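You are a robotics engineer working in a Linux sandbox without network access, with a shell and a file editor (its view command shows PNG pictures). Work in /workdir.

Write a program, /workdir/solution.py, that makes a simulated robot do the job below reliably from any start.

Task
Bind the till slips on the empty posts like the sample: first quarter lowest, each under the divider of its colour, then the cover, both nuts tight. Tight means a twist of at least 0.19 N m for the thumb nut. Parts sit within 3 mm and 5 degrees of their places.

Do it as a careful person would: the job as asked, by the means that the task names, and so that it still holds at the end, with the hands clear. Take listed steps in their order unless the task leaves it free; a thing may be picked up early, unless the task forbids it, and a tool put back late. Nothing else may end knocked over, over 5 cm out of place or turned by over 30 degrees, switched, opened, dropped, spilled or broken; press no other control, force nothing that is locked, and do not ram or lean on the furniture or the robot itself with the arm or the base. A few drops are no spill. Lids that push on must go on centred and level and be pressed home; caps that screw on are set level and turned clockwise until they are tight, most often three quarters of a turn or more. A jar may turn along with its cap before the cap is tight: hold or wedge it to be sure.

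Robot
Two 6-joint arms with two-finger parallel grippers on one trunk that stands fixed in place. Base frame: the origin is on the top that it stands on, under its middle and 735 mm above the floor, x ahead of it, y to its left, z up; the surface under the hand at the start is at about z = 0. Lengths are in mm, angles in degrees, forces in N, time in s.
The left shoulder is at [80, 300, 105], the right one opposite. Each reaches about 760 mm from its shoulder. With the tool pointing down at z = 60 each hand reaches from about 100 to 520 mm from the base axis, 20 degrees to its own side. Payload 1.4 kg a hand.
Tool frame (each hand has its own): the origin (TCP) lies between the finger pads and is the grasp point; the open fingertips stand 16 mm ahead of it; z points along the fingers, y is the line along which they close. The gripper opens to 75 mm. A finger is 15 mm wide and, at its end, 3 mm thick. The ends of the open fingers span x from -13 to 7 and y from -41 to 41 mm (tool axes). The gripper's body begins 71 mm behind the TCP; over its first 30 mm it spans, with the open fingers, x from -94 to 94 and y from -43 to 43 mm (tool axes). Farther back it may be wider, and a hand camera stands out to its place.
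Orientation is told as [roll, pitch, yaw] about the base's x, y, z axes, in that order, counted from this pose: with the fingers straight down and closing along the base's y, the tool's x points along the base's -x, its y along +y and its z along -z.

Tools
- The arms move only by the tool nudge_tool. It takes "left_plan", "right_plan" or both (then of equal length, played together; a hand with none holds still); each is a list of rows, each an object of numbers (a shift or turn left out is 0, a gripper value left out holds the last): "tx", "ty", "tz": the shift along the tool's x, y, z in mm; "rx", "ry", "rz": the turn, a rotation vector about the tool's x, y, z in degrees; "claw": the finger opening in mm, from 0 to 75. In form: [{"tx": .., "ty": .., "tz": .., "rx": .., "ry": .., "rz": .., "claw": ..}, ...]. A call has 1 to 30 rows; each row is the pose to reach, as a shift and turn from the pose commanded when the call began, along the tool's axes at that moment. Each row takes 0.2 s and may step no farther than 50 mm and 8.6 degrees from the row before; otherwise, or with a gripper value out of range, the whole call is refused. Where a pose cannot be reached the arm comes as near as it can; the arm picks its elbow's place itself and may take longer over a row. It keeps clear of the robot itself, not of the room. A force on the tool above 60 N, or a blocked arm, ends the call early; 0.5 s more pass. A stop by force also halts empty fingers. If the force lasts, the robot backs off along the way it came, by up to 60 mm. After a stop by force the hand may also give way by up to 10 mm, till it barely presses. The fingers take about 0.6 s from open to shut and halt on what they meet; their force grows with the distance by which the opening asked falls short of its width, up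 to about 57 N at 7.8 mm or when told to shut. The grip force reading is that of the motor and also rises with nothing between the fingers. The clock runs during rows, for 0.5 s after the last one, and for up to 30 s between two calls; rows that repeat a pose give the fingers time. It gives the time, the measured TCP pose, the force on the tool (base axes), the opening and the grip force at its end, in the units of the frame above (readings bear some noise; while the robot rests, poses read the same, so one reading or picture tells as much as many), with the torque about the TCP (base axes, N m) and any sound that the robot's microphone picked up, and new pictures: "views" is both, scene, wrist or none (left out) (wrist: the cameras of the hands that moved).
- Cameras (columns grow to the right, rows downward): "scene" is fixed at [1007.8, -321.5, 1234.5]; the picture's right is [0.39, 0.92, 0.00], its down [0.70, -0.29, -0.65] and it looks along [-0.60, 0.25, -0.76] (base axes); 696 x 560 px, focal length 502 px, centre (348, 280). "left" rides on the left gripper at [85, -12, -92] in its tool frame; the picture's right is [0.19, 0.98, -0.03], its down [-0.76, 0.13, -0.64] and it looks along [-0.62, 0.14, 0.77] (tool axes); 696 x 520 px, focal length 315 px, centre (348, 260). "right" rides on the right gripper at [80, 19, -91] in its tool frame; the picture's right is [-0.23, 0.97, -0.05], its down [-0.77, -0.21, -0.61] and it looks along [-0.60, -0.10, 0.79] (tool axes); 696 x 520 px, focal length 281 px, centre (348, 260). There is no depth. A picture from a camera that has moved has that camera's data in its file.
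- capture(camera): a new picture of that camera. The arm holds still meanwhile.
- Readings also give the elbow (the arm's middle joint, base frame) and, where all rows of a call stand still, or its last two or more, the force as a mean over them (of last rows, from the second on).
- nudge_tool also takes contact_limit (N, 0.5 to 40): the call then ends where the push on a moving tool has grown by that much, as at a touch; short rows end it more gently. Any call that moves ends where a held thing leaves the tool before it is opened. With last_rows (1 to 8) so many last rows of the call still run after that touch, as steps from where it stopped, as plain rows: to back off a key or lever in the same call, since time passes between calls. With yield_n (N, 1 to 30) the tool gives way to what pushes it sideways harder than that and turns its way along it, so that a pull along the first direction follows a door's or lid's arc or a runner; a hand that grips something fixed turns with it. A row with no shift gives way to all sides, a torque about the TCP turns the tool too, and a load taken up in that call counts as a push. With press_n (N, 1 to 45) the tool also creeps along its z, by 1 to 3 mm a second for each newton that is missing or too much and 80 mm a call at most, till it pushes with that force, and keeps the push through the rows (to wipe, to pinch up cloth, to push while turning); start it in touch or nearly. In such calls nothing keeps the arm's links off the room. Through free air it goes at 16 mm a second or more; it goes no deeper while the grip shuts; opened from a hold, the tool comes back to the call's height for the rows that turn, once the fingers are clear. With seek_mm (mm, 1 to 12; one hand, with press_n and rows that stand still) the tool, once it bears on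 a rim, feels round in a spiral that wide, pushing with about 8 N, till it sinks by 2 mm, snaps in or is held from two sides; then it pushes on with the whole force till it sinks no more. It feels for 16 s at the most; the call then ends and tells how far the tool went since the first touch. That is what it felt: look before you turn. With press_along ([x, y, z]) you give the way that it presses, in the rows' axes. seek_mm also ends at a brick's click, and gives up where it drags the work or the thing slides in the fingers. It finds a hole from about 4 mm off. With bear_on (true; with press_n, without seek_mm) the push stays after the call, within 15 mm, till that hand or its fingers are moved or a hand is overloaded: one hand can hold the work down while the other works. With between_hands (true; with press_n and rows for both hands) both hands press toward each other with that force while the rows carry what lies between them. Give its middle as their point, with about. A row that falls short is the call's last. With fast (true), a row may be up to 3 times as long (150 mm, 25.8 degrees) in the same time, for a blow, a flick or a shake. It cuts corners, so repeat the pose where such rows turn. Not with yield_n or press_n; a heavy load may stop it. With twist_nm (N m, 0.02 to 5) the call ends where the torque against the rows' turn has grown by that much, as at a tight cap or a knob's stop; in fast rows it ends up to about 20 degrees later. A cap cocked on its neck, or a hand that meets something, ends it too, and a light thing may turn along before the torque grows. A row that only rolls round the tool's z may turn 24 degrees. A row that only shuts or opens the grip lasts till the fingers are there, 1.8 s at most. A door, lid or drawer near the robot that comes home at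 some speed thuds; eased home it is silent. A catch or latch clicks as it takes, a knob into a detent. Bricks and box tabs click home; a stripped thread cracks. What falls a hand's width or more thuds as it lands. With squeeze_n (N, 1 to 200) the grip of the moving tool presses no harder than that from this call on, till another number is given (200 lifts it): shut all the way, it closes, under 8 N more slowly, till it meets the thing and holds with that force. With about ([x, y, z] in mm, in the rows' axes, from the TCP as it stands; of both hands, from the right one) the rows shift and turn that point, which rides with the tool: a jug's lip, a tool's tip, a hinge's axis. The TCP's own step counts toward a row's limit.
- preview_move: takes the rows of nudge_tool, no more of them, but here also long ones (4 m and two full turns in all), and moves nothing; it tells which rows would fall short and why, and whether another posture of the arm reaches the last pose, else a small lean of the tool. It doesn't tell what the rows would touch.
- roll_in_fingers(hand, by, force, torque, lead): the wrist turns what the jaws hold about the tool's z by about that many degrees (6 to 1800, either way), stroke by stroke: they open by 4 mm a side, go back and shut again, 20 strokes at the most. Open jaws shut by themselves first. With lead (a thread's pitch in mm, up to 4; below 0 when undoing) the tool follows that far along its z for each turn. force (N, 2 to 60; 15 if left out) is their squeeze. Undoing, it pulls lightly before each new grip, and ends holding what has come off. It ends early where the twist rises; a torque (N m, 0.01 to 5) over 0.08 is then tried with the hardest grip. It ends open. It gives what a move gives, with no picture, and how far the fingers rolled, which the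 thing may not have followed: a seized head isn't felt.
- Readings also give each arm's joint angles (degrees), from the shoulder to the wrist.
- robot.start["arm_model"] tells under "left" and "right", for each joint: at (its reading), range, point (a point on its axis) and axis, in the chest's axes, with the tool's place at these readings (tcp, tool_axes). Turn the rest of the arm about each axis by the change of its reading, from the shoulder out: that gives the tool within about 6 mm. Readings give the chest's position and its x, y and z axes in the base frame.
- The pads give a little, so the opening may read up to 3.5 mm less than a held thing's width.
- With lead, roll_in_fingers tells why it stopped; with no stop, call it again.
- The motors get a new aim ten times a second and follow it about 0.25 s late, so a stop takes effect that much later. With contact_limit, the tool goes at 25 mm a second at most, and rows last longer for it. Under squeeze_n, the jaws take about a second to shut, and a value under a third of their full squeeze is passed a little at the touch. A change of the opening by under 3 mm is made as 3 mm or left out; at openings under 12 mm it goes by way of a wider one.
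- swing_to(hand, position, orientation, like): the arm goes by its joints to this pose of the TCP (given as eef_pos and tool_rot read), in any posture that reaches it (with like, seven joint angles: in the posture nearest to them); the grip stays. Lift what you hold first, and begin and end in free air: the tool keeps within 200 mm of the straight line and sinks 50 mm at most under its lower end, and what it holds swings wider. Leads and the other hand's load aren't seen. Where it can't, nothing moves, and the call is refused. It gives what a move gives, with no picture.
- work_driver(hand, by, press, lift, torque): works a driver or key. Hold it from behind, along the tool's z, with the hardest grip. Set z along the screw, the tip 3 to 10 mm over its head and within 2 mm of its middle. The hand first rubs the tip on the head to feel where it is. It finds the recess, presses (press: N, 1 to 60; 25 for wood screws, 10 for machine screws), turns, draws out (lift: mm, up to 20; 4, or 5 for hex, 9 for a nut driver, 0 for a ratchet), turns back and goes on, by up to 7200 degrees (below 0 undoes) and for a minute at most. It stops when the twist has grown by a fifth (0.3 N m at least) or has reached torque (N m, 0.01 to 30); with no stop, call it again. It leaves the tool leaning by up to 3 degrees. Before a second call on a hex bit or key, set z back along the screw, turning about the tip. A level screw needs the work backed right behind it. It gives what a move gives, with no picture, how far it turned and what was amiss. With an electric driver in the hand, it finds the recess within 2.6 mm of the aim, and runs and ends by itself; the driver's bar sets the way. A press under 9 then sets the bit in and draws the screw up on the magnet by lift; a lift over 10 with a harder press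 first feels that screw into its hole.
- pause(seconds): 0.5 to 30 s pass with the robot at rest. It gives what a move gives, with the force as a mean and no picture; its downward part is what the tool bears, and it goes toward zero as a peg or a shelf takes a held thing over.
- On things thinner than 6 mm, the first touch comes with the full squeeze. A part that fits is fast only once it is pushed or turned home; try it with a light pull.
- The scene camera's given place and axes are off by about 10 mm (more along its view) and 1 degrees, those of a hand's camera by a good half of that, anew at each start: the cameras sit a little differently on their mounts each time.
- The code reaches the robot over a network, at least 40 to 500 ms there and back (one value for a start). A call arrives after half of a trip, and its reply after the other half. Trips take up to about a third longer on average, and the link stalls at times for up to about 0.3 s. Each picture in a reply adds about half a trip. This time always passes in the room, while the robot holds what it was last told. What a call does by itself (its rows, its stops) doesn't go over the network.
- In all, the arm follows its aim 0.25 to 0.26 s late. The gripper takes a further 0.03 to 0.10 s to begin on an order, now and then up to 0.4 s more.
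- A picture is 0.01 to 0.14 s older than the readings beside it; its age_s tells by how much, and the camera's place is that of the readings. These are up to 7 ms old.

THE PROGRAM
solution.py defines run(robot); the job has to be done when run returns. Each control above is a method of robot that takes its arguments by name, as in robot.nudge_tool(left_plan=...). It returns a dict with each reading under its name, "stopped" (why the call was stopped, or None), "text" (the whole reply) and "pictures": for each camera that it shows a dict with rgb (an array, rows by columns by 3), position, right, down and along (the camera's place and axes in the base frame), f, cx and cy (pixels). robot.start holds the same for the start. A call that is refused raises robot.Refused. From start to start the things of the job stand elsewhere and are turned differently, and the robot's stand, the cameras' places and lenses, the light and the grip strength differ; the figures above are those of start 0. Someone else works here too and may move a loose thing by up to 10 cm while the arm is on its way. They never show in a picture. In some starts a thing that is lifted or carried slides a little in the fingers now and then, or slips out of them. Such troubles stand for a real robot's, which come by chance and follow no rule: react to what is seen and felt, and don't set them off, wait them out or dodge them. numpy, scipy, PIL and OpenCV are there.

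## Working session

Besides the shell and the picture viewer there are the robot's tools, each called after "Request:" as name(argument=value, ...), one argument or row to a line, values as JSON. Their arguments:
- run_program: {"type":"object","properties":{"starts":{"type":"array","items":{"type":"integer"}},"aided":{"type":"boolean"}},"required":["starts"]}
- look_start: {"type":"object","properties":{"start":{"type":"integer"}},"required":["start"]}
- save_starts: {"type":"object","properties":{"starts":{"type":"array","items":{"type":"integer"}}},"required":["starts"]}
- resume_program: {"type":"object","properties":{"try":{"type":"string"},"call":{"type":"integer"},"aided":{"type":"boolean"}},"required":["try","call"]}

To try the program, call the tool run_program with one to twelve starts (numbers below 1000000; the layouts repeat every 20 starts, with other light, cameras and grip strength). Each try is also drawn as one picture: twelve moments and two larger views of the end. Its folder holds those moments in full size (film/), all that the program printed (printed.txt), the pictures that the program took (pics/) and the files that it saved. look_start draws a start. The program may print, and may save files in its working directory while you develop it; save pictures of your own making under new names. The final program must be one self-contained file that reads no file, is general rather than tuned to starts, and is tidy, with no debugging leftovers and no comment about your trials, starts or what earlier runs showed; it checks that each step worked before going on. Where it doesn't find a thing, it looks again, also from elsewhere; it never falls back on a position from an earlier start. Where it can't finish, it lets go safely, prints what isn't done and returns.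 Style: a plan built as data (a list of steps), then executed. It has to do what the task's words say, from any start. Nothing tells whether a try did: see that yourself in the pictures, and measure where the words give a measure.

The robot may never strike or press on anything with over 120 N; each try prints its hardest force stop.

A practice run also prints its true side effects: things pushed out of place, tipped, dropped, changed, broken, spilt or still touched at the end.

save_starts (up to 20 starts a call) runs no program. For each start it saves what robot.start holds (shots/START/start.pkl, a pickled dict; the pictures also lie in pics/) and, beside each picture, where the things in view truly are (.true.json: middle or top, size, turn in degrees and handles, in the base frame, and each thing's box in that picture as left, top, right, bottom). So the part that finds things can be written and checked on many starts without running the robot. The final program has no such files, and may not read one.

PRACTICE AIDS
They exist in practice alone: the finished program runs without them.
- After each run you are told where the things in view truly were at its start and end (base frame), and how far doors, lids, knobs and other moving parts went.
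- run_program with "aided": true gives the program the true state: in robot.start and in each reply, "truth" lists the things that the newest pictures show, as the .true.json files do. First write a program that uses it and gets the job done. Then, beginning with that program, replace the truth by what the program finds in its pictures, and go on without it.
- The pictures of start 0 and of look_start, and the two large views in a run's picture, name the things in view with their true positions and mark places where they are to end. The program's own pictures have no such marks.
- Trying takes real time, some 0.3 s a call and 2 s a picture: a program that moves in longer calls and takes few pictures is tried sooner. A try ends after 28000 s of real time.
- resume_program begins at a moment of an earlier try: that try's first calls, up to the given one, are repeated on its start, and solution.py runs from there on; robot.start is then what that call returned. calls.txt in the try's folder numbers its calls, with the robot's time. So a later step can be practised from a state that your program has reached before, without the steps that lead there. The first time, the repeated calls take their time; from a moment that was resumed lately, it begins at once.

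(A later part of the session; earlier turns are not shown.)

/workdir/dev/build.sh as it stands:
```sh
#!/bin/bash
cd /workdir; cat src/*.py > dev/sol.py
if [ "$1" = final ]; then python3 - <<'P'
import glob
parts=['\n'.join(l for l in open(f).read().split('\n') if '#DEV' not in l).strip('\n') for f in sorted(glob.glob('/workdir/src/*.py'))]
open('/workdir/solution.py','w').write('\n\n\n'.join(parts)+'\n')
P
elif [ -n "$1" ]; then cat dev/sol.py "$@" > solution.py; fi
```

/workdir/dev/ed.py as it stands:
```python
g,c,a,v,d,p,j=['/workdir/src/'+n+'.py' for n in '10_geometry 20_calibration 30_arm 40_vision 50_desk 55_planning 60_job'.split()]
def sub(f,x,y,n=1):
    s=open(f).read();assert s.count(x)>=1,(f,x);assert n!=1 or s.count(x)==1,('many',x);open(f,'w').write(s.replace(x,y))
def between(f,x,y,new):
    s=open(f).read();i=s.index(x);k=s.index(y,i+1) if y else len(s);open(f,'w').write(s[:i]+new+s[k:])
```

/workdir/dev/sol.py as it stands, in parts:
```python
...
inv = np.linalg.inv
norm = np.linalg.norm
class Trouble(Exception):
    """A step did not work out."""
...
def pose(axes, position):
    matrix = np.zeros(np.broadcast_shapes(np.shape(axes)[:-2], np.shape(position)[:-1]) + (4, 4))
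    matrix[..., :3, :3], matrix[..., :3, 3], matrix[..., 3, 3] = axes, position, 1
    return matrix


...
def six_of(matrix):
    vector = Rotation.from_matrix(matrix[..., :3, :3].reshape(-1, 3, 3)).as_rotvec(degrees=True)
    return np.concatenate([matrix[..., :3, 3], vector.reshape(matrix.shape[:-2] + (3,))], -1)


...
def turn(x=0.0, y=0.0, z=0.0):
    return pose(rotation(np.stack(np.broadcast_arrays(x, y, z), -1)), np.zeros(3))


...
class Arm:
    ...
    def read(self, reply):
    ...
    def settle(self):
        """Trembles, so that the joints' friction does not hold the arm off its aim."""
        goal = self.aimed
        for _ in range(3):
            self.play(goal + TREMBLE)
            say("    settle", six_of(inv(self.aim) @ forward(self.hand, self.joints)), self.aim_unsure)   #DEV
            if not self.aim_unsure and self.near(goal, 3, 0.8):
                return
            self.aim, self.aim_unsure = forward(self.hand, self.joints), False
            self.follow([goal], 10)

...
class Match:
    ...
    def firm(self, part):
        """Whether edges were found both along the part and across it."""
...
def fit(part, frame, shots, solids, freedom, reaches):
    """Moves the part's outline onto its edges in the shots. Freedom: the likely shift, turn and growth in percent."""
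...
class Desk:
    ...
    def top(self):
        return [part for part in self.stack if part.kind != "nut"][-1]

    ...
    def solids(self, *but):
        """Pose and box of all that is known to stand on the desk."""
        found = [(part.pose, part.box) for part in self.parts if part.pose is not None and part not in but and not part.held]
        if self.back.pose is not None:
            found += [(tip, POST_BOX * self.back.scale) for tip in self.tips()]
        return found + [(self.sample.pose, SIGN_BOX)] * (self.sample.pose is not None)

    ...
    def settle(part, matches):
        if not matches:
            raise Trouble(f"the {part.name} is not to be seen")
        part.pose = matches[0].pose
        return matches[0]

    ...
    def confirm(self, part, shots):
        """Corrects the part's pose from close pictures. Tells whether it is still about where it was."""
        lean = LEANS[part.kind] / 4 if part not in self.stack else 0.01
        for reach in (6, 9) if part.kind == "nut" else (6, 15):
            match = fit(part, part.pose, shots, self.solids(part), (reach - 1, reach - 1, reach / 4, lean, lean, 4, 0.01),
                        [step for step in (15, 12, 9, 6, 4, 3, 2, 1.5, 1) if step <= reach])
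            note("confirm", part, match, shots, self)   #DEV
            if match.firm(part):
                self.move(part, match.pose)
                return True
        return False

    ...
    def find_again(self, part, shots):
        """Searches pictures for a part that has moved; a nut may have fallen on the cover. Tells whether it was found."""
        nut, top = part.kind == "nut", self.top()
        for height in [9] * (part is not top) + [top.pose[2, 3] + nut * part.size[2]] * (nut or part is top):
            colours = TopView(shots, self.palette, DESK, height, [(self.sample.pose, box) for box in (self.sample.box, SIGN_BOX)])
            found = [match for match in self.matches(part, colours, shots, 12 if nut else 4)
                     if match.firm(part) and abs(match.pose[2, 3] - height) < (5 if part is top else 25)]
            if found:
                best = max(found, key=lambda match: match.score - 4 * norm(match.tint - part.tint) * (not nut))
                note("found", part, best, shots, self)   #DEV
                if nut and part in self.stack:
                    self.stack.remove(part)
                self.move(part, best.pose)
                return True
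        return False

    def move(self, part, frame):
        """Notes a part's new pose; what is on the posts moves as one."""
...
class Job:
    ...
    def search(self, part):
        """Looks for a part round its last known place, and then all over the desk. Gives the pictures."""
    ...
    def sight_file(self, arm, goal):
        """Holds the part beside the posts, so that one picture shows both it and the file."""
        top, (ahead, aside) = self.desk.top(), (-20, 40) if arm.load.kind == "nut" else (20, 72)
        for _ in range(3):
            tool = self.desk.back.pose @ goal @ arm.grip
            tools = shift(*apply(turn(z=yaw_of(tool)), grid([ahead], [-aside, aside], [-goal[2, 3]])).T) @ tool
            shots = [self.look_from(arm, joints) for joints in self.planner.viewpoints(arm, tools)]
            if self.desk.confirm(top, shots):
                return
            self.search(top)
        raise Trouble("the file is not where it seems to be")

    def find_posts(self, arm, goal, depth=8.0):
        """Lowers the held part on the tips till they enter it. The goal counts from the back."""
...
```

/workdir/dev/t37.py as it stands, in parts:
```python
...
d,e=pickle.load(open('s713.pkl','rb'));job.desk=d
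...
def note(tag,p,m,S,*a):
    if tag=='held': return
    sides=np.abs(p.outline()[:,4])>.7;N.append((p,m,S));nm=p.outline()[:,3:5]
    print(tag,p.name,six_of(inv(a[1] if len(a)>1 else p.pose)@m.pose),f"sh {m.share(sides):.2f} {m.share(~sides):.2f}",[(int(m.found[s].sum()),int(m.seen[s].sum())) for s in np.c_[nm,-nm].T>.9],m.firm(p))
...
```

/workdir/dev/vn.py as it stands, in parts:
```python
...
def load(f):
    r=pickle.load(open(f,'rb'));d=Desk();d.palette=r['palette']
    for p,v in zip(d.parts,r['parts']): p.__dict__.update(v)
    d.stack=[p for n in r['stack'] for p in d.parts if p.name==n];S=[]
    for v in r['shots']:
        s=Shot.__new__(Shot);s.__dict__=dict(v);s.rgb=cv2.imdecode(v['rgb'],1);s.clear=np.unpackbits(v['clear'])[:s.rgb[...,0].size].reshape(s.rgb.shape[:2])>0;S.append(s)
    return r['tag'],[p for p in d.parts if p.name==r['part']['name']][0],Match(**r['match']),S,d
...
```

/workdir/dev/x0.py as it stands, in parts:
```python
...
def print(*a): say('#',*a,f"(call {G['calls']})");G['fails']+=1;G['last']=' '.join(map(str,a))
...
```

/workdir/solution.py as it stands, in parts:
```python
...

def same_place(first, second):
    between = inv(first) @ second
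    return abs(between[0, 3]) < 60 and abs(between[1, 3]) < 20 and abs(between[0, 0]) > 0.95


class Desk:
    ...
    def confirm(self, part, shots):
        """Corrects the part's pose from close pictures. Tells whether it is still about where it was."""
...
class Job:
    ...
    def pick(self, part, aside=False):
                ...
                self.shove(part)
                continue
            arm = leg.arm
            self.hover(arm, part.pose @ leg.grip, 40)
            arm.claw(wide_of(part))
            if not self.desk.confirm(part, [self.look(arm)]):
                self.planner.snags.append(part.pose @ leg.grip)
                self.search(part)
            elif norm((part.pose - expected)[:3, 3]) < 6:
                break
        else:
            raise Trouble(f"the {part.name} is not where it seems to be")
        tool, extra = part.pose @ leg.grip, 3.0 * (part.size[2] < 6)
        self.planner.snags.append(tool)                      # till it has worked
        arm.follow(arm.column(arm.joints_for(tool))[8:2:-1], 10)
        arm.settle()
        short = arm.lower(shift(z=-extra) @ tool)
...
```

View /workdir/v/a.png

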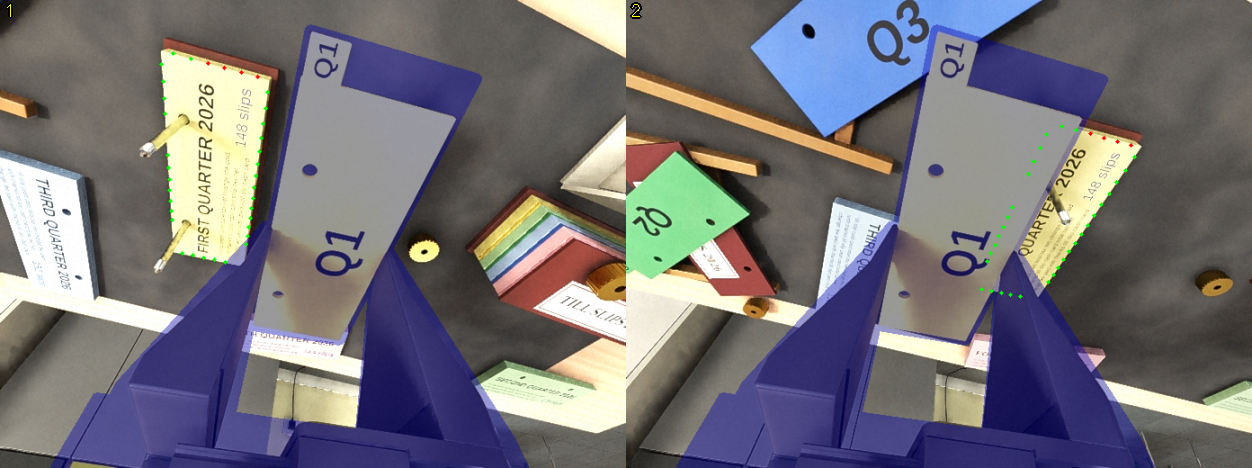

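```bash
cd /workdir/dev; cat > e8.py <<'E'
from ed import *
sub(d,'''                self.move(part, best.pose)
                return True
''','''                backward = part is top and part is not self.cover and (inv(part.pose) @ best.pose)[0, 0] < 0
                self.move(part, best.pose @ turn(z=180 * backward))      # with its holes filled, a plate fits either way round
                return True
''')
sub(j,'''        for _ in range(3):
            tool = self.desk.back.pose @ goal @ arm.grip
''','''        for searches in range(3):
            tool, expected = self.desk.back.pose @ goal @ arm.grip, top.pose
''')
sub(j,'''            self.search(top)
        raise Trouble("the file''','''            self.search(top)
            if searches and norm(six_of(inv(expected) @ top.pose)) < 2:      # two searches agree
                return
        raise Trouble("the file''')
E
python3 e8.py; ./build.sh; python3 t37.py | tail -2; cat > t38.py <<'E'
import os;os.environ['OMP_NUM_THREADS']='1';os.environ['OPENBLAS_NUM_THREADS']='1'
from vn import *
import re
from multiprocessing import Pool
cv2.setNumThreads(1)
F=[f'{l[:-8]}/n{int(n):03d}.pkl' for l in sorted(glob.glob('/workdir/runs/0[234]*/log.txt')) if int(l.split('/')[3][:3])>=26 for n in re.findall(r'^ *(\d+) confirm (?:\w+ bundle|\w+ divider|cover) .*\n(?:    settle.*\n)+    down',open(l).read(),re.M)]
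def one(f):
    try: t,p,m,S,d=load(f)
    except Exception as x: return None
    o=fit(p,m.pose@turn(z=180),S,d.solids(p),(2,2,1,.5,.5,1,.01),(3,2,1.5,1))
    return f[14:],p.name,m.score,o.score,o.firm(p)
R=[r for r in Pool(2).map(one,F) if r];print(len(F),len(R))
for k in('bundle','divider','cover'):
    D=np.array([r[2]-r[3] for r in R if k in r[1]]);print(k,len(D),np.round(np.percentile(D,[0,2,10,50])*100),'flipped passes as firm',sum(r[4] for r in R if k in r[1]))
for r in sorted(R,key=lambda r:r[2]-r[3])[:4]: print(r)
E
time python3 t38.py
```

```text
found yellow bundle [  -0.1   -0.6    0.2    0.0    0.6 -179.8] sh 1.00 0.93 [(16, 18), (17, 17), (11, 11), (46, 46)] True
-178.53454235565624
290 290
bundle 130 [23.0 28.0 30.0 35.0] flipped passes as firm 119
divider 122 [28.0 40.0 46.0 49.0] flipped passes as firm 64
cover 38 [56.0 64.0 69.0 72.0] flipped passes as firm 15
('029_start115/n020.pkl', 'green bundle', np.float64(0.90625), np.float64(0.671875), True)
('042_start63814/n061.pkl', 'pink divider', np.float64(0.6), np.float64(0.3230769230769231), False)
('026_start111/n002.pkl', 'yellow bundle', np.float64(0.96875), np.float64(0.6875), True)
('026_start111/n028.pkl', 'blue bundle', np.float64(1.0), np.float64(0.71875), True)
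real	0m5.107s
user	0m7.998s
sys	0m0.336s
```

```bash
cd /workdir/dev; cat > e9.py <<'E'
from ed import *
sub(d,'''def same_place(first, second):''','''def same_way(first, second):
    return (inv(first) @ second)[0, 0] > 0


def same_place(first, second):''')
sub(d,"and (inv(part.pose) @ best.pose)[0, 0] < 0","and not same_way(part.pose, best.pose)")
sub(d,'''            note("confirm", part, match, shots, self)   #DEV
''','''            if part.kind != "nut" and part not in self.stack:
                other_way = fit(part, match.pose @ turn(z=180), shots, self.solids(part), (2, 2, 1, 0.5, 0.5, 1, 0.01),
                                (3, 2, 1.5, 1))
                match = other_way if other_way.score > match.score + 0.15 else match
            note("confirm", part, match, shots, self)   #DEV
''')
sub(j,"elif norm((part.pose - expected)[:3, 3]) < 6:","elif norm((part.pose - expected)[:3, 3]) < 6 and same_way(part.pose, expected):")
E
python3 e9.py; ./build.sh; sed -e '/^def one/,$d' t38.py > t39.py; cat >> t39.py <<'E'
def one(f):
    out=[]
    for flip in (0,180):
        t,p,m,S,d=load(f);p.pose=p.pose@turn(z=flip);ok=d.confirm(p,S);out.append((ok,bool(same_way(p.pose,m.pose))))
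    return tuple(out)
import collections;print(collections.Counter(Pool(2).map(one,F)))
E
python3 t39.py; python3 t37.py | tail -1; cd ..; dev/build.sh final; python3 -B -c "import solution"; awk 'length>132' solution.py; cp solution.py dev/final_v4.py; rm -rf dev/src_v4; cp -r src dev/src_v4; md5sum solution.py
```

```text
Counter({((True, True), (True, True)): 290})
-178.53454235565624
f09e79fdb306ae48ae66b9c31805682d  solution.py
```

Request:
run_program(
  starts=[713548,801213,812334,823455,834576,845697],
)

```text
start 713548: the program ran to its end; ended at 1610 s after 773 calls; force stops 0; side effects: none; picture: runs/048_start713548/film.png
truly, at the start (base frame, mm): file back middle [401.0, 175.0, 26.0], turned -179.0 degrees; yellow slip bundle middle [521.0, 400.0, -2.0], turned -8.0 degrees; yellow divider middle [291.0, -37.0, 2.0], turned -36.0 degrees; green slip bundle middle [576.0, 564.0, -2.0], turned 82.0 degrees; green divider middle [485.0, -103.0, 7.0], turned -43.0 degrees; blue slip bundle middle [498.0, 48.0, -2.0], turned -5.0 degrees; blue divider middle [306.0, 55.0, 3.0], turned 134.0 degrees; pink slip bundle middle [574.0, 250.0, -2.0], turned 97.0 degrees; pink divider middle [234.0, -129.0, 2.0], turned -80.0 degrees; file cover middle [483.0, -70.0, 4.0], turned 20.0 degrees; thumb nut middle [580.0, -45.0, -4.0], turned 73.0 degrees; thumb nut middle [415.0, 334.0, 0.0], turned -40.0 degrees; black desk pad middle [420.0, 183.0, -8.0], turned 85.0 degrees; finished slip file middle [390.0, 447.0, 28.0], turned 82.0 degrees; sample sign middle [319.0, 458.0, 44.0], turned 85.0 degrees; wooden rest middle [480.0, -107.0, -2.0], turned -88.0 degrees
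truly, at the end (base frame, mm): file back middle [401.0, 176.0, 26.0], turned -177.0 degrees; yellow slip bundle middle [401.0, 176.0, 4.0], turned -177.0 degrees; yellow divider middle [396.0, 176.0, 9.0], turned -177.0 degrees; green slip bundle middle [402.0, 176.0, 15.0], turned -177.0 degrees; green divider middle [396.0, 176.0, 20.0], turned -177.0 degrees; blue slip bundle middle [402.0, 176.0, 26.0], turned -177.0 degrees; blue divider middle [396.0, 175.0, 32.0], turned -177.0 degrees; pink slip bundle middle [402.0, 176.0, 37.0], turned -177.0 degrees; pink divider middle [396.0, 176.0, 43.0], turned -177.0 degrees; file cover middle [402.0, 177.0, 46.0], turned -177.0 degrees; thumb nut middle [440.0, 161.0, 53.0], turned -115.0 degrees; thumb nut middle [364.0, 157.0, 53.0], turned -49.0 degrees; sample sign middle [319.0, 459.0, 44.0], turned 85.0 degrees; finished slip file middle [391.0, 448.0, 28.0], turned 82.0 degrees; black desk pad middle [421.0, 184.0, -8.0], turned 85.0 degrees
the first nut is tight at 0.66 N m
the second nut is tight at 0.70 N m
done: the slips are bound and both nuts are tight

start 801213: the program ran to its end; ended at 1706 s after 711 calls; force stops 0; side effects: none; picture: runs/048_start801213/film.png
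truly, at the start (base frame, mm): file back middle [307.0, -94.0, 34.0], turned 97.0 degrees; yellow slip bundle middle [459.0, -177.0, 7.0], turned -48.0 degrees; yellow divider middle [208.0, -321.0, 14.0], turned 179.0 degrees; green slip bundle middle [441.0, 312.0, 7.0], turned 133.0 degrees; green divider middle [395.0, -483.0, 3.0], turned -161.0 degrees; blue slip bundle middle [494.0, 207.0, 7.0], turned -1.0 degrees; blue divider middle [230.0, -170.0, 10.0], turned 86.0 degrees; pink slip bundle middle [468.0, 31.0, 7.0], turned -91.0 degrees; pink divider middle [268.0, -401.0, 14.0], turned 0.0 degrees; file cover middle [441.0, -333.0, 13.0], turned 15.0 degrees; thumb nut middle [557.0, -59.0, 6.0], turned -162.0 degrees; thumb nut middle [506.0, -67.0, 9.0], turned -177.0 degrees; wooden rest middle [438.0, -374.0, 8.0], turned 86.0 degrees; finished slip file middle [338.0, 184.0, 36.0], turned 83.0 degrees; wooden rest middle [259.0, -314.0, 8.0], turned 96.0 degrees; sample sign middle [262.0, 194.0, 58.0], turned 86.0 degrees
truly, at the end (base frame, mm): file back middle [311.0, -92.0, 34.0], turned 92.0 degrees; yellow slip bundle middle [310.0, -92.0, 13.0], turned 92.0 degrees; yellow divider middle [311.0, -86.0, 18.0], turned 93.0 degrees; green slip bundle middle [311.0, -91.0, 24.0], turned 92.0 degrees; green divider middle [311.0, -85.0, 29.0], turned 92.0 degrees; blue slip bundle middle [310.0, -91.0, 35.0], turned 92.0 degrees; blue divider middle [310.0, -85.0, 40.0], turned 92.0 degrees; pink slip bundle middle [310.0, -93.0, 46.0], turned 92.0 degrees; pink divider middle [310.0, -87.0, 51.0], turned 92.0 degrees; file cover middle [311.0, -93.0, 54.0], turned 92.0 degrees; thumb nut middle [292.0, -55.0, 61.0], turned -75.0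 degrees; thumb nut middle [295.0, -130.0, 61.0], turned 122.0 degrees; wooden rest middle [260.0, -313.0, 8.0], turned 96.0 degrees; sample sign middle [263.0, 195.0, 58.0], turned 85.0 degrees; finished slip file middle [339.0, 185.0, 36.0], turned 82.0 degrees; wooden rest middle [438.0, -373.0, 8.0], turned 85.0 degrees
the first nut is tight at 0.42 N m
the second nut is tight at 0.38 N m
done: the slips are bound and both nuts are tight

start 812334: the program ran to its end; ended at 1419 s after 673 calls; force stops 0; side effects: none; picture: runs/048_start812334/film.png
truly, at the start (base frame, mm): file back middle [408.0, 112.0, 35.0], turned 150.0 degrees; yellow slip bundle middle [412.0, 243.0, 5.0], turned -15.0 degrees; yellow divider middle [243.0, -30.0, 9.0], turned 145.0 degrees; green slip bundle middle [552.0, 549.0, 4.0], turned 165.0 degrees; green divider middle [485.0, -157.0, 13.0], turned -130.0 degrees; blue slip bundle middle [522.0, 408.0, 5.0], turned -76.0 degrees; blue divider middle [293.0, -155.0, 12.0], turned -52.0 degrees; pink slip bundle middle [571.0, 239.0, 5.0], turned 110.0 degrees; pink divider middle [304.0, -163.0, 8.0], turned -117.0 degrees; file cover middle [475.0, -116.0, 10.0], turned 166.0 degrees; thumb nut middle [501.0, -2.0, 7.0], turned 167.0 degrees; thumb nut middle [552.0, 49.0, 7.0], turned 87.0 degrees; finished slip file middle [390.0, 420.0, 37.0], turned 81.0 degrees; sample sign middle [313.0, 433.0, 53.0], turned 84.0 degrees; black desk pad middle [417.0, 150.0, -2.0], turned 84.0 degrees; wooden rest middle [467.0, -160.0, 4.0], turned 101.0 degrees
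truly, at the end (base frame, mm): file back middle [411.0, 105.0, 35.0], turned 157.0 degrees; yellow slip bundle middle [410.0, 105.0, 11.0], turned 157.0 degrees; yellow divider middle [404.0, 108.0, 17.0], turned 157.0 degrees; green slip bundle middle [411.0, 106.0, 23.0], turned 157.0 degrees; green divider middle [404.0, 108.0, 29.0], turned 157.0 degrees; blue slip bundle middle [412.0, 106.0, 36.0], turned 157.0 degrees; blue divider middle [405.0, 108.0, 42.0], turned 157.0 degrees; pink slip bundle middle [411.0, 105.0, 48.0], turned 157.0 degrees; pink divider middle [405.0, 107.0, 54.0], turned 157.0 degrees; file cover middle [411.0, 105.0, 57.0], turned 157.0 degrees; thumb nut middle [442.0, 72.0, 66.0], turned -19.0 degrees; thumb nut middle [365.0, 104.0, 66.0], turned 152.0 degrees; sample sign middle [314.0, 433.0, 53.0], turned 84.0 degrees; finished slip file middle [391.0, 419.0, 37.0], turned 81.0 degrees
the first nut is tight at 0.38 N m
the second nut is tight at 0.42 N m
done: the slips are bound and both nuts are tight

start 823455: the program ran to its end; ended at 1632 s after 813 calls; force stops 0; side effects: none; picture: runs/048_start823455/film.png
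truly, at the start (base frame, mm): file back middle [338.0, -67.0, 29.0], turned 85.0 degrees; yellow slip bundle middle [484.0, 188.0, 0.0], turned 15.0 degrees; yellow divider middle [289.0, -290.0, 2.0], turned -117.0 degrees; green slip bundle middle [508.0, 294.0, 0.0], turned 6.0 degrees; green divider middle [448.0, -380.0, 8.0], turned -32.0 degrees; blue slip bundle middle [473.0, 71.0, 0.0], turned -170.0 degrees; blue divider middle [233.0, -182.0, 6.0], turned 97.0 degrees; pink slip bundle middle [458.0, -166.0, 0.0], turned 94.0 degrees; pink divider middle [228.0, -379.0, 7.0], turned -51.0 degrees; file cover middle [452.0, -316.0, 6.0], turned 172.0 degrees; thumb nut middle [375.0, 67.0, 2.0], turned 49.0 degrees; thumb nut middle [410.0, -39.0, 2.0], turned 105.0 degrees; wooden rest middle [446.0, -363.0, 0.0], turned 85.0 degrees; finished slip file middle [353.0, 186.0, 31.0], turned 82.0 degrees; wooden rest middle [281.0, -307.0, 1.0], turned 86.0 degrees; sample sign middle [279.0, 197.0, 46.0], turned 85.0 degrees
truly, at the end (base frame, mm): file back middle [346.0, -62.0, 29.0], turned 76.0 degrees; yellow slip bundle middle [347.0, -63.0, 6.0], turned 76.0 degrees; green slip bundle middle [347.0, -63.0, 18.0], turned 76.0 degrees; blue slip bundle middle [347.0, -63.0, 29.0], turned 76.0 degrees; blue divider middle [348.0, -57.0, 35.0], turned 76.0 degrees; pink slip bundle middle [347.0, -62.0, 41.0], turned 76.0 degrees; pink divider middle [348.0, -57.0, 47.0], turned 76.0 degrees; file cover middle [347.0, -64.0, 50.0], turned 76.0 degrees; thumb nut middle [339.0, -20.0, 57.0], turned 49.0 degrees; thumb nut middle [320.0, -96.0, 57.0], turned -59.0 degrees; wooden rest middle [283.0, -306.0, 1.0], turned 86.0 degrees; sample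 sign middle [281.0, 197.0, 46.0], turned 85.0 degrees; finished slip file middle [355.0, 186.0, 31.0], turned 82.0 degrees; wooden rest middle [447.0, -362.0, 0.0], turned 85.0 degrees
the first nut is tight at 0.71 N m
the second nut is tight at 0.46 N m
done: the slips are bound and both nuts are tight

start 834576: the program ran to its end; ended at 1560 s after 740 calls; force stops 0; side effects: none; picture: runs/048_start834576/film.png
truly, at the start (base frame, mm): file back middle [310.0, 198.0, 36.0], turned 128.0 degrees; yellow slip bundle middle [378.0, 466.0, 5.0], turned -1.0 degrees; yellow divider middle [260.0, 50.0, 10.0], turned -175.0 degrees; green slip bundle middle [371.0, 606.0, 4.0], turned -71.0 degrees; green divider middle [441.0, -192.0, 2.0], turned 90.0 degrees; blue slip bundle middle [436.0, 74.0, 5.0], turned -179.0 degrees; blue divider middle [270.0, -47.0, 10.0], turned -174.0 degrees; pink slip bundle middle [391.0, 370.0, 5.0], turned 6.0 degrees; pink divider middle [194.0, -128.0, 8.0], turned 8.0 degrees; file cover middle [438.0, -21.0, 10.0], turned 7.0 degrees; thumb nut middle [447.0, 315.0, 7.0], turned 102.0 degrees; black desk pad middle [328.0, 204.0, -2.0], turned 97.0 degrees; finished slip file middle [248.0, 446.0, 38.0], turned 94.0 degrees; wooden rest middle [443.0, -67.0, 4.0], turned 97.0 degrees; sample sign middle [175.0, 443.0, 50.0], turned 97.0 degrees; wooden rest middle [276.0, -45.0, 4.0], turned 97.0 degrees
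truly, at the end (base frame, mm): file back middle [317.0, 196.0, 36.0], turned 128.0 degrees; yellow slip bundle middle [318.0, 196.0, 11.0], turned 128.0 degrees; yellow divider middle [313.0, 202.0, 18.0], turned 128.0 degrees; green slip bundle middle [317.0, 196.0, 24.0], turned 128.0 degrees; green divider middle [313.0, 202.0, 30.0], turned 128.0 degrees; blue slip bundle middle [317.0, 196.0, 37.0], turned 128.0 degrees; blue divider middle [312.0, 201.0, 43.0], turned 129.0 degrees; pink slip bundle middle [317.0, 195.0, 49.0], turned 128.0 degrees; pink divider middle [313.0, 201.0, 56.0], turned 127.0 degrees; file cover middle [317.0, 196.0, 59.0], turned 128.0 degrees; thumb nut middle [275.0, 218.0, 67.0], turned -29.0 degrees; thumb nut middle [328.0, 151.0, 67.0], turned 108.0 degrees; sample sign middle [177.0, 443.0, 50.0], turned 97.0 degrees; finished slip file middle [249.0, 446.0, 38.0], turned 94.0 degrees; black desk pad middle [329.0, 205.0, -2.0], turned 97.0 degrees; wooden rest middle [277.0, -44.0, 4.0], turned 97.0 degrees
the first nut is tight at 0.35 N m
the second nut is tight at 0.36 N m
done: the slips are bound and both nuts are tight

start 845697: the program ran to its end; ended at 1446 s after 731 calls; force stops 0; side effects: none; picture: runs/048_start845697/film.png
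truly, at the start (base frame, mm): file back middle [320.0, 172.0, 29.0], turned 86.0 degrees; yellow slip bundle middle [438.0, 233.0, 0.0], turned -109.0 degrees; yellow divider middle [251.0, -113.0, 6.0], turned -169.0 degrees; green slip bundle middle [462.0, 513.0, -1.0], turned 10.0 degrees; green divider middle [380.0, -61.0, 9.0], turned 96.0 degrees; blue slip bundle middle [418.0, -24.0, 0.0], turned -2.0 degrees; blue divider middle [186.0, -16.0, 4.0], turned 13.0 degrees; pink slip bundle middle [435.0, 361.0, 0.0], turned 8.0 degrees; pink divider middle [245.0, -208.0, 6.0], turned -175.0 degrees; file cover middle [423.0, -114.0, 7.0], turned -2.0 degrees; thumb nut middle [533.0, 9.0, -2.0], turned -160.0 degrees; thumb nut middle [402.0, 50.0, 2.0], turned -19.0 degrees; finished slip file middle [306.0, 385.0, 30.0], turned 85.0 degrees; wooden rest middle [421.0, -159.0, 1.0], turned 88.0 degrees; sample sign middle [232.0, 393.0, 46.0], turned 88.0 degrees; black desk pad middle [349.0, 130.0, -6.0], turned 88.0 degrees
truly, at the end (base frame, mm): file back middle [321.0, 179.0, 29.0], turned 82.0 degrees; yellow slip bundle middle [321.0, 178.0, 6.0], turned 82.0 degrees; green slip bundle middle [320.0, 178.0, 17.0], turned 82.0 degrees; green divider middle [322.0, 185.0, 23.0], turned 82.0 degrees; blue slip bundle middle [321.0, 179.0, 29.0], turned 82.0 degrees; blue divider middle [322.0, 185.0, 35.0], turned 82.0 degrees; pink slip bundle middle [321.0, 178.0, 40.0], turned 82.0 degrees; pink divider middle [322.0, 185.0, 46.0], turned 82.0 degrees; file cover middle [321.0, 178.0, 49.0], turned 82.0 degrees; thumb nut middle [309.0, 220.0, 57.0], turned -179.0 degrees; thumb nut middle [298.0, 143.0, 57.0], turned 91.0 degrees; sample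 sign middle [232.0, 394.0, 46.0], turned 88.0 degrees; finished slip file middle [307.0, 386.0, 30.0], turned 85.0 degrees; wooden rest middle [254.0, -116.0, 0.0], turned 84.0 degrees; black desk pad middle [349.0, 131.0, -6.0], turned 88.0 degrees; wooden rest middle [421.0, -158.0, 1.0], turned 88.0 degrees
the first nut is tight at 0.41 N m
the second nut is tight at 0.39 N m
done: the slips are bound and both nuts are tight
```

```bash
cd /workdir; md5sum solution.py
```

```text
f09e79fdb306ae48ae66b9c31805682d  solution.py
```

Request:
run_program(
  starts=[856818,867939,879051,880172,891283,902407],
)

```text
start 856818: the program ran to its end; ended at 1245 s after 575 calls; force stops 0; side effects: none; picture: runs/049_start856818/film.png
truly, at the start (base frame, mm): file back middle [313.0, -35.0, 39.0], turned 97.0 degrees; yellow slip bundle middle [446.0, 221.0, 8.0], turned 1.0 degrees; yellow divider middle [269.0, -291.0, 14.0], turned -13.0 degrees; green slip bundle middle [457.0, 325.0, 8.0], turned -174.0 degrees; green divider middle [504.0, -218.0, 16.0], turned 178.0 degrees; blue slip bundle middle [453.0, 90.0, 8.0], turned 149.0 degrees; blue divider middle [231.0, -134.0, 12.0], turned 111.0 degrees; pink slip bundle middle [471.0, -140.0, 8.0], turned 158.0 degrees; pink divider middle [289.0, -382.0, 14.0], turned -178.0 degrees; file cover middle [461.0, -275.0, 14.0], turned 2.0 degrees; thumb nut middle [512.0, -71.0, 10.0], turned 17.0 degrees; thumb nut middle [432.0, -23.0, 10.0], turned -5.0 degrees; finished slip file middle [317.0, 235.0, 41.0], turned 88.0 degrees; wooden rest middle [460.0, -323.0, 8.0], turned 91.0 degrees; wooden rest middle [291.0, -280.0, 8.0], turned 91.0 degrees; sample sign middle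 [242.0, 239.0, 58.0], turned 91.0 degrees
truly, at the end (base frame, mm): file back middle [318.0, -31.0, 39.0], turned 92.0 degrees; yellow slip bundle middle [318.0, -31.0, 14.0], turned 92.0 degrees; yellow divider middle [319.0, -24.0, 20.0], turned 92.0 degrees; green slip bundle middle [319.0, -31.0, 26.0], turned 92.0 degrees; green divider middle [319.0, -24.0, 33.0], turned 92.0 degrees; blue slip bundle middle [318.0, -31.0, 39.0], turned 92.0 degrees; blue divider middle [319.0, -25.0, 45.0], turned 92.0 degrees; pink slip bundle middle [319.0, -32.0, 52.0], turned 92.0 degrees; pink divider middle [319.0, -25.0, 58.0], turned 92.0 degrees; file cover middle [319.0, -32.0, 61.0], turned 92.0 degrees; thumb nut middle [298.0, 11.0, 69.0], turned 90.0 degrees; thumb nut middle [300.0, -74.0, 70.0], turned 53.0 degrees; sample sign middle [242.0, 239.0, 58.0], turned 91.0 degrees; wooden rest middle [291.0, -280.0, 8.0], turned 91.0 degrees; finished slip file middle [317.0, 235.0, 41.0], turned 88.0 degrees; wooden rest middle [460.0, -322.0, 8.0], turned 91.0 degrees
the first nut is tight at 0.49 N m
the second nut is tight at 0.79 N m
done: the slips are bound and both nuts are tight

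start 867939: the program ran to its end; ended at 402 s after 187 calls; force stops 0; side effects: none; picture: runs/049_start867939/film.png
truly, at the start (base frame, mm): file back middle [319.0, 272.0, 27.0], turned -103.0 degrees; yellow slip bundle middle [460.0, 76.0, 0.0], turned -167.0 degrees; yellow divider middle [258.0, -22.0, 5.0], turned -1.0 degrees; green slip bundle middle [445.0, 589.0, 0.0], turned -84.0 degrees; green divider middle [395.0, -217.0, -5.0], turned -31.0 degrees; blue slip bundle middle [419.0, 446.0, 0.0], turned -157.0 degrees; blue divider middle [194.0, 230.0, -3.0], turned 69.0 degrees; pink slip bundle middle [505.0, 353.0, 0.0], turned -90.0 degrees; pink divider middle [179.0, -123.0, 3.0], turned 22.0 degrees; file cover middle [434.0, -30.0, 6.0], turned -168.0 degrees; thumb nut middle [474.0, 203.0, 2.0], turned -6.0 degrees; thumb nut middle [530.0, 198.0, -2.0], turned -50.0 degrees; black desk pad middle [338.0, 211.0, -7.0], turned 92.0 degrees; finished slip file middle [274.0, 460.0, 29.0], turned 89.0 degrees; wooden rest middle [435.0, -69.0, 0.0], turned 92.0 degrees; sample sign middle [197.0, 462.0, 44.0], turned 92.0 degrees
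truly, at the end (base frame, mm): file back middle [322.0, 271.0, 27.0], turned -103.0 degrees; yellow slip bundle middle [323.0, 271.0, 5.0], turned -103.0 degrees; yellow divider middle [320.0, 266.0, 11.0], turned -103.0 degrees; green slip bundle middle [322.0, 272.0, 17.0], turned -103.0 degrees; green divider middle [321.0, 266.0, 22.0], turned -103.0 degrees; blue slip bundle middle [322.0, 272.0, 28.0], turned -103.0 degrees; blue divider middle [194.0, 230.0, -3.0], turned 69.0 degrees; pink slip bundle middle [505.0, 354.0, 0.0], turned -90.0 degrees; pink divider middle [178.0, -123.0, 3.0], turned 22.0 degrees; file cover middle [434.0, -30.0, 6.0], turned -168.0 degrees; thumb nut middle [474.0, 203.0, 2.0], turned -6.0 degrees; thumb nut middle [530.0, 198.0, -2.0], turned -50.0 degrees; sample sign middle [197.0, 462.0, 44.0], turned 92.0 degrees; finished slip file middle [274.0, 460.0, 29.0], turned 89.0 degrees; black desk pad middle [338.0, 211.0, -7.0], turned 92.0 degrees
bind the blue divider: the right arm finds no free way
bind the blue divider: the right arm finds no free way
bind the blue divider: the right arm finds no free way
bind the blue divider: the right arm finds no free way
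bind the blue divider: the right arm finds no free way
bind the blue divider: the right arm finds no free way
bind the blue divider: the right arm finds no free way
bind the blue divider: the right arm finds no free way
not done: bind the blue divider; bind the pink bundle; bind the pink divider; bind the cover; set the first nut on its post; run the first nut down; tighten the first nut; set the second nut on its post; run the second nut down; tighten the second nut

start 879051: the program ran to its end; ended at 1465 s after 673 calls; force stops 0; side effects: none; picture: runs/049_start879051/film.png
truly, at the start (base frame, mm): file back middle [405.0, -69.0, 32.0], turned -43.0 degrees; yellow slip bundle middle [499.0, 114.0, 5.0], turned 177.0 degrees; yellow divider middle [257.0, -304.0, 10.0], turned -178.0 degrees; green slip bundle middle [530.0, 317.0, 5.0], turned -161.0 degrees; green divider middle [527.0, -242.0, 11.0], turned 68.0 degrees; blue slip bundle middle [480.0, -232.0, 5.0], turned -5.0 degrees; blue divider middle [259.0, -199.0, 11.0], turned -58.0 degrees; pink slip bundle middle [514.0, 198.0, 5.0], turned 2.0 degrees; pink divider middle [299.0, -389.0, 11.0], turned -170.0 degrees; file cover middle [469.0, -317.0, 10.0], turned -8.0 degrees; thumb nut middle [468.0, 22.0, 7.0], turned -24.0 degrees; thumb nut middle [404.0, 23.0, 7.0], turned 111.0 degrees; finished slip file middle [397.0, 215.0, 34.0], turned 80.0 degrees; sample sign middle [323.0, 229.0, 49.0], turned 83.0 degrees; wooden rest middle [303.0, -305.0, 5.0], turned 87.0 degrees; wooden rest middle [463.0, -364.0, 5.0], turned 83.0 degrees
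truly, at the end (base frame, mm): file back middle [401.0, -71.0, 32.0], turned -43.0 degrees; yellow slip bundle middle [401.0, -71.0, 10.0], turned -43.0 degrees; yellow divider middle [404.0, -75.0, 16.0], turned -43.0 degrees; green slip bundle middle [401.0, -71.0, 21.0], turned -43.0 degrees; green divider middle [405.0, -75.0, 27.0], turned -43.0 degrees; blue slip bundle middle [400.0, -71.0, 32.0], turned -43.0 degrees; blue divider middle [405.0, -75.0, 38.0], turned -43.0 degrees; pink slip bundle middle [400.0, -71.0, 44.0], turned -43.0 degrees; pink divider middle [404.0, -75.0, 49.0], turned -43.0 degrees; file cover middle [399.0, -71.0, 52.0], turned -43.0 degrees; thumb nut middle [440.0, -84.0, 59.0], turned -140.0 degrees; thumb nut middle [385.0, -32.0, 60.0], turned -131.0 degrees; wooden rest middle [302.0, -302.0, 5.0], turned 87.0 degrees; sample sign middle [323.0, 229.0, 49.0], turned 82.0 degrees; finished slip file middle [397.0, 215.0, 34.0], turned 79.0 degrees; wooden rest middle [462.0, -363.0, 5.0], turned 82.0 degrees
the first nut is tight at 0.42 N m
the second nut is tight at 0.38 N m
done: the slips are bound and both nuts are tight

start 880172: the program ran to its end; ended at 1211 s after 568 calls; force stops 0; side effects: none; picture: runs/049_start880172/film.png
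truly, at the start (base frame, mm): file back middle [371.0, 239.0, 35.0], turned 92.0 degrees; yellow slip bundle middle [464.0, 618.0, 6.0], turned -51.0 degrees; yellow divider middle [487.0, 3.0, 12.0], turned -5.0 degrees; green slip bundle middle [491.0, 101.0, 6.0], turned -180.0 degrees; green divider middle [507.0, 164.0, 9.0], turned -140.0 degrees; blue slip bundle middle [502.0, 348.0, 6.0], turned -156.0 degrees; blue divider middle [323.0, 93.0, 12.0], turned -23.0 degrees; pink slip bundle middle [498.0, 485.0, 6.0], turned -175.0 degrees; pink divider middle [261.0, 12.0, 13.0], turned 134.0 degrees; file cover middle [327.0, -87.0, 10.0], turned -133.0 degrees; thumb nut middle [383.0, 366.0, 8.0], turned 102.0 degrees; thumb nut middle [432.0, 193.0, 8.0], turned -58.0 degrees; black desk pad middle [411.0, 253.0, -1.0], turned 88.0 degrees; finished slip file middle [367.0, 508.0, 37.0], turned 85.0 degrees; sample sign middle [294.0, 515.0, 56.0], turned 88.0 degrees; wooden rest middle [485.0, -35.0, 6.0], turned 88.0 degrees
truly, at the end (base frame, mm): file back middle [369.0, 239.0, 35.0], turned 92.0 degrees; yellow slip bundle middle [369.0, 238.0, 12.0], turned 92.0 degrees; yellow divider middle [369.0, 247.0, 18.0], turned 93.0 degrees; green slip bundle middle [369.0, 240.0, 24.0], turned 93.0 degrees; green divider middle [369.0, 246.0, 30.0], turned 92.0 degrees; blue slip bundle middle [369.0, 238.0, 36.0], turned 92.0 degrees; blue divider middle [370.0, 246.0, 42.0], turned 92.0 degrees; pink slip bundle middle [370.0, 238.0, 48.0], turned 92.0 degrees; pink divider middle [370.0, 245.0, 54.0], turned 92.0 degrees; file cover middle [369.0, 239.0, 57.0], turned 92.0 degrees; thumb nut middle [353.0, 198.0, 65.0], turned -134.0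 degrees; thumb nut middle [349.0, 279.0, 65.0], turned 91.0 degrees; sample sign middle [294.0, 515.0, 56.0], turned 88.0 degrees; finished slip file middle [367.0, 508.0, 37.0], turned 85.0 degrees; black desk pad middle [412.0, 253.0, -1.0], turned 88.0 degrees
the first nut is tight at 0.38 N m
the second nut is tight at 0.40 N m
done: the slips are bound and both nuts are tight

start 891283: the program ran to its end; ended at 1480 s after 672 calls; force stops 0; side effects: none; picture: runs/049_start891283/film.png
truly, at the start (base frame, mm): file back middle [335.0, 195.0, 27.0], turned 90.0 degrees; yellow slip bundle middle [455.0, 343.0, 0.0], turned 131.0 degrees; yellow divider middle [292.0, -35.0, 8.0], turned 99.0 degrees; green slip bundle middle [369.0, 625.0, -1.0], turned 30.0 degrees; green divider middle [512.0, -151.0, -2.0], turned -60.0 degrees; blue slip bundle middle [471.0, 101.0, 0.0], turned -176.0 degrees; blue divider middle [234.0, 81.0, 3.0], turned 47.0 degrees; pink slip bundle middle [537.0, 522.0, 0.0], turned -70.0 degrees; pink divider middle [333.0, -118.0, 7.0], turned -162.0 degrees; file cover middle [492.0, -12.0, 6.0], turned -159.0 degrees; thumb nut middle [392.0, 246.0, 2.0], turned 61.0 degrees; thumb nut middle [425.0, 170.0, 2.0], turned -82.0 degrees; black desk pad middle [392.0, 218.0, -6.0], turned 94.0 degrees; finished slip file middle [320.0, 468.0, 29.0], turned 91.0 degrees; sample sign middle [248.0, 468.0, 51.0], turned 94.0 degrees; wooden rest middle [496.0, -63.0, 0.0], turned 94.0 degrees
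truly, at the end (base frame, mm): file back middle [329.0, 203.0, 27.0], turned 85.0 degrees; yellow slip bundle middle [328.0, 203.0, 5.0], turned 85.0 degrees; yellow divider middle [330.0, 210.0, 11.0], turned 85.0 degrees; green slip bundle middle [329.0, 204.0, 16.0], turned 85.0 degrees; green divider middle [329.0, 210.0, 22.0], turned 85.0 degrees; blue slip bundle middle [330.0, 203.0, 27.0], turned 85.0 degrees; blue divider middle [330.0, 209.0, 33.0], turned 85.0 degrees; pink slip bundle middle [329.0, 202.0, 39.0], turned 85.0 degrees; pink divider middle [330.0, 210.0, 44.0], turned 85.0 degrees; file cover middle [330.0, 204.0, 47.0], turned 85.0 degrees; thumb nut middle [315.0, 242.0, 54.0], turned -23.0 degrees; thumb nut middle [309.0, 167.0, 54.0], turned -146.0 degrees; sample sign middle [248.0, 469.0, 51.0], turned 94.0 degrees; finished slip file middle [321.0, 469.0, 29.0], turned 91.0 degrees; black desk pad middle [392.0, 219.0, -6.0], turned 94.0 degrees
the first nut is tight at 0.48 N m
the second nut is tight at 0.66 N m
done: the slips are bound and both nuts are tight

start 902407: the program ran to its end; ended at 1337 s after 581 calls; force stops 0; side effects: none; picture: runs/049_start902407/film.png
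truly, at the start (base frame, mm): file back middle [355.0, 189.0, 33.0], turned -132.0 degrees; yellow slip bundle middle [456.0, 483.0, 5.0], turned 178.0 degrees; yellow divider middle [242.0, -100.0, 9.0], turned -13.0 degrees; green slip bundle middle [500.0, 413.0, 5.0], turned 180.0 degrees; green divider middle [489.0, -22.0, 14.0], turned -97.0 degrees; blue slip bundle middle [448.0, 27.0, 5.0], turned 145.0 degrees; blue divider middle [183.0, 50.0, 7.0], turned 164.0 degrees; pink slip bundle middle [486.0, 207.0, 5.0], turned 99.0 degrees; pink divider middle [253.0, -165.0, 10.0], turned -6.0 degrees; file cover middle [472.0, -109.0, 11.0], turned -83.0 degrees; thumb nut middle [565.0, 197.0, 3.0], turned -74.0 degrees; thumb nut middle [572.0, 334.0, 3.0], turned -159.0 degrees; finished slip file middle [329.0, 427.0, 35.0], turned 84.0 degrees; black desk pad middle [368.0, 168.0, -2.0], turned 87.0 degrees; sample sign middle [256.0, 436.0, 53.0], turned 87.0 degrees; wooden rest middle [429.0, -117.0, 5.0], turned 5.0 degrees
truly, at the end (base frame, mm): file back middle [352.0, 190.0, 33.0], turned -129.0 degrees; yellow slip bundle middle [352.0, 190.0, 10.0], turned -129.0 degrees; yellow divider middle [348.0, 186.0, 16.0], turned -129.0 degrees; green slip bundle middle [352.0, 190.0, 21.0], turned -129.0 degrees; green divider middle [348.0, 185.0, 27.0], turned -129.0 degrees; blue slip bundle middle [352.0, 190.0, 33.0], turned -129.0 degrees; blue divider middle [349.0, 185.0, 38.0], turned -129.0 degrees; pink slip bundle middle [353.0, 190.0, 44.0], turned -129.0 degrees; pink divider middle [349.0, 185.0, 50.0], turned -129.0 degrees; file cover middle [353.0, 190.0, 53.0], turned -129.0 degrees; thumb nut middle [390.0, 208.0,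 61.0], turned -131.0 degrees; thumb nut middle [341.0, 148.0, 60.0], turned 91.0 degrees; sample sign middle [256.0, 436.0, 53.0], turned 87.0 degrees; finished slip file middle [329.0, 428.0, 35.0], turned 84.0 degrees; black desk pad middle [368.0, 169.0, -2.0], turned 87.0 degrees; wooden rest middle [271.0, -68.0, 5.0], turned 91.0 degrees
the first nut is tight at 0.46 N m
the second nut is tight at 0.54 N m
done: the slips are bound and both nuts are tight
```

```bash
cd /workdir; md5sum solution.py dev/final_v4.py; ls src dev | head -100; wc -l src/*; ls runs | tail -15
```

```text
f09e79fdb306ae48ae66b9c31805682d  solution.py
f09e79fdb306ae48ae66b9c31805682d  dev/final_v4.py
dev:
__pycache__
build.sh
c_005_start0.pkl
c_005_start4.pkl
c_005_start9.pkl
cal
cal_all.py
cmp.py
e1.py
e2.py
e3.py
e4.py
e5.py
e6.py
e7.py
e8.py
e9.py
ed.py
ev.pkl
ev.py
final_v1.py
final_v2.py
final_v3.py
final_v4.py
ink.pkl
ink0.py
ink1.py
kin.py
kin0.py
lg.sh
m.py
m_005_start0.pkl
m_005_start4.pkl
m_005_start9.pkl
mont.py
nuts.py
plan.sh
recal.py
res.pkl
res.py
res2.py
res3.pkl
res3.py
res4.py
res5.py
resume.sh
s713.pkl
sfm.py
sfm2.py
sfm3.py
sfm4.py
sfm5.py
sol.py
src_v1
src_v2
src_v3
src_v4
survey_prog.py
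sw1.pkl
sw1.py
sw2.pkl
sw2.py
sw3.py
t1.py
t10.py
t11.py
t12.py
t13.py
t14.py
t15.py
t16.py
t17.py
t18.py
t19.py
t2.py
t20.py
t21.py
t22.py
t23.py
t24.py
t25.py
t26.py
t27.py
t28.py
t29.py
t3.py
t30.py
t31.py
t32.py
t33.py
t34.py
t35.py
t36.py
t37.py
t38.py
t39.py
t4.py
t5.py
t_005_start0.pkl
  165 src/10_geometry.py
  176 src/20_calibration.py
  179 src/30_arm.py
  349 src/40_vision.py
  250 src/50_desk.py
  216 src/55_planning.py
  387 src/60_job.py
 1722 total
046_start724671
046_start735783
046_start746900
048_start713548
048_start801213
048_start812334
048_start823455
048_start834576
048_start845697
049_start856818
049_start867939
049_start879051
049_start880172
049_start891283
049_start902407
```

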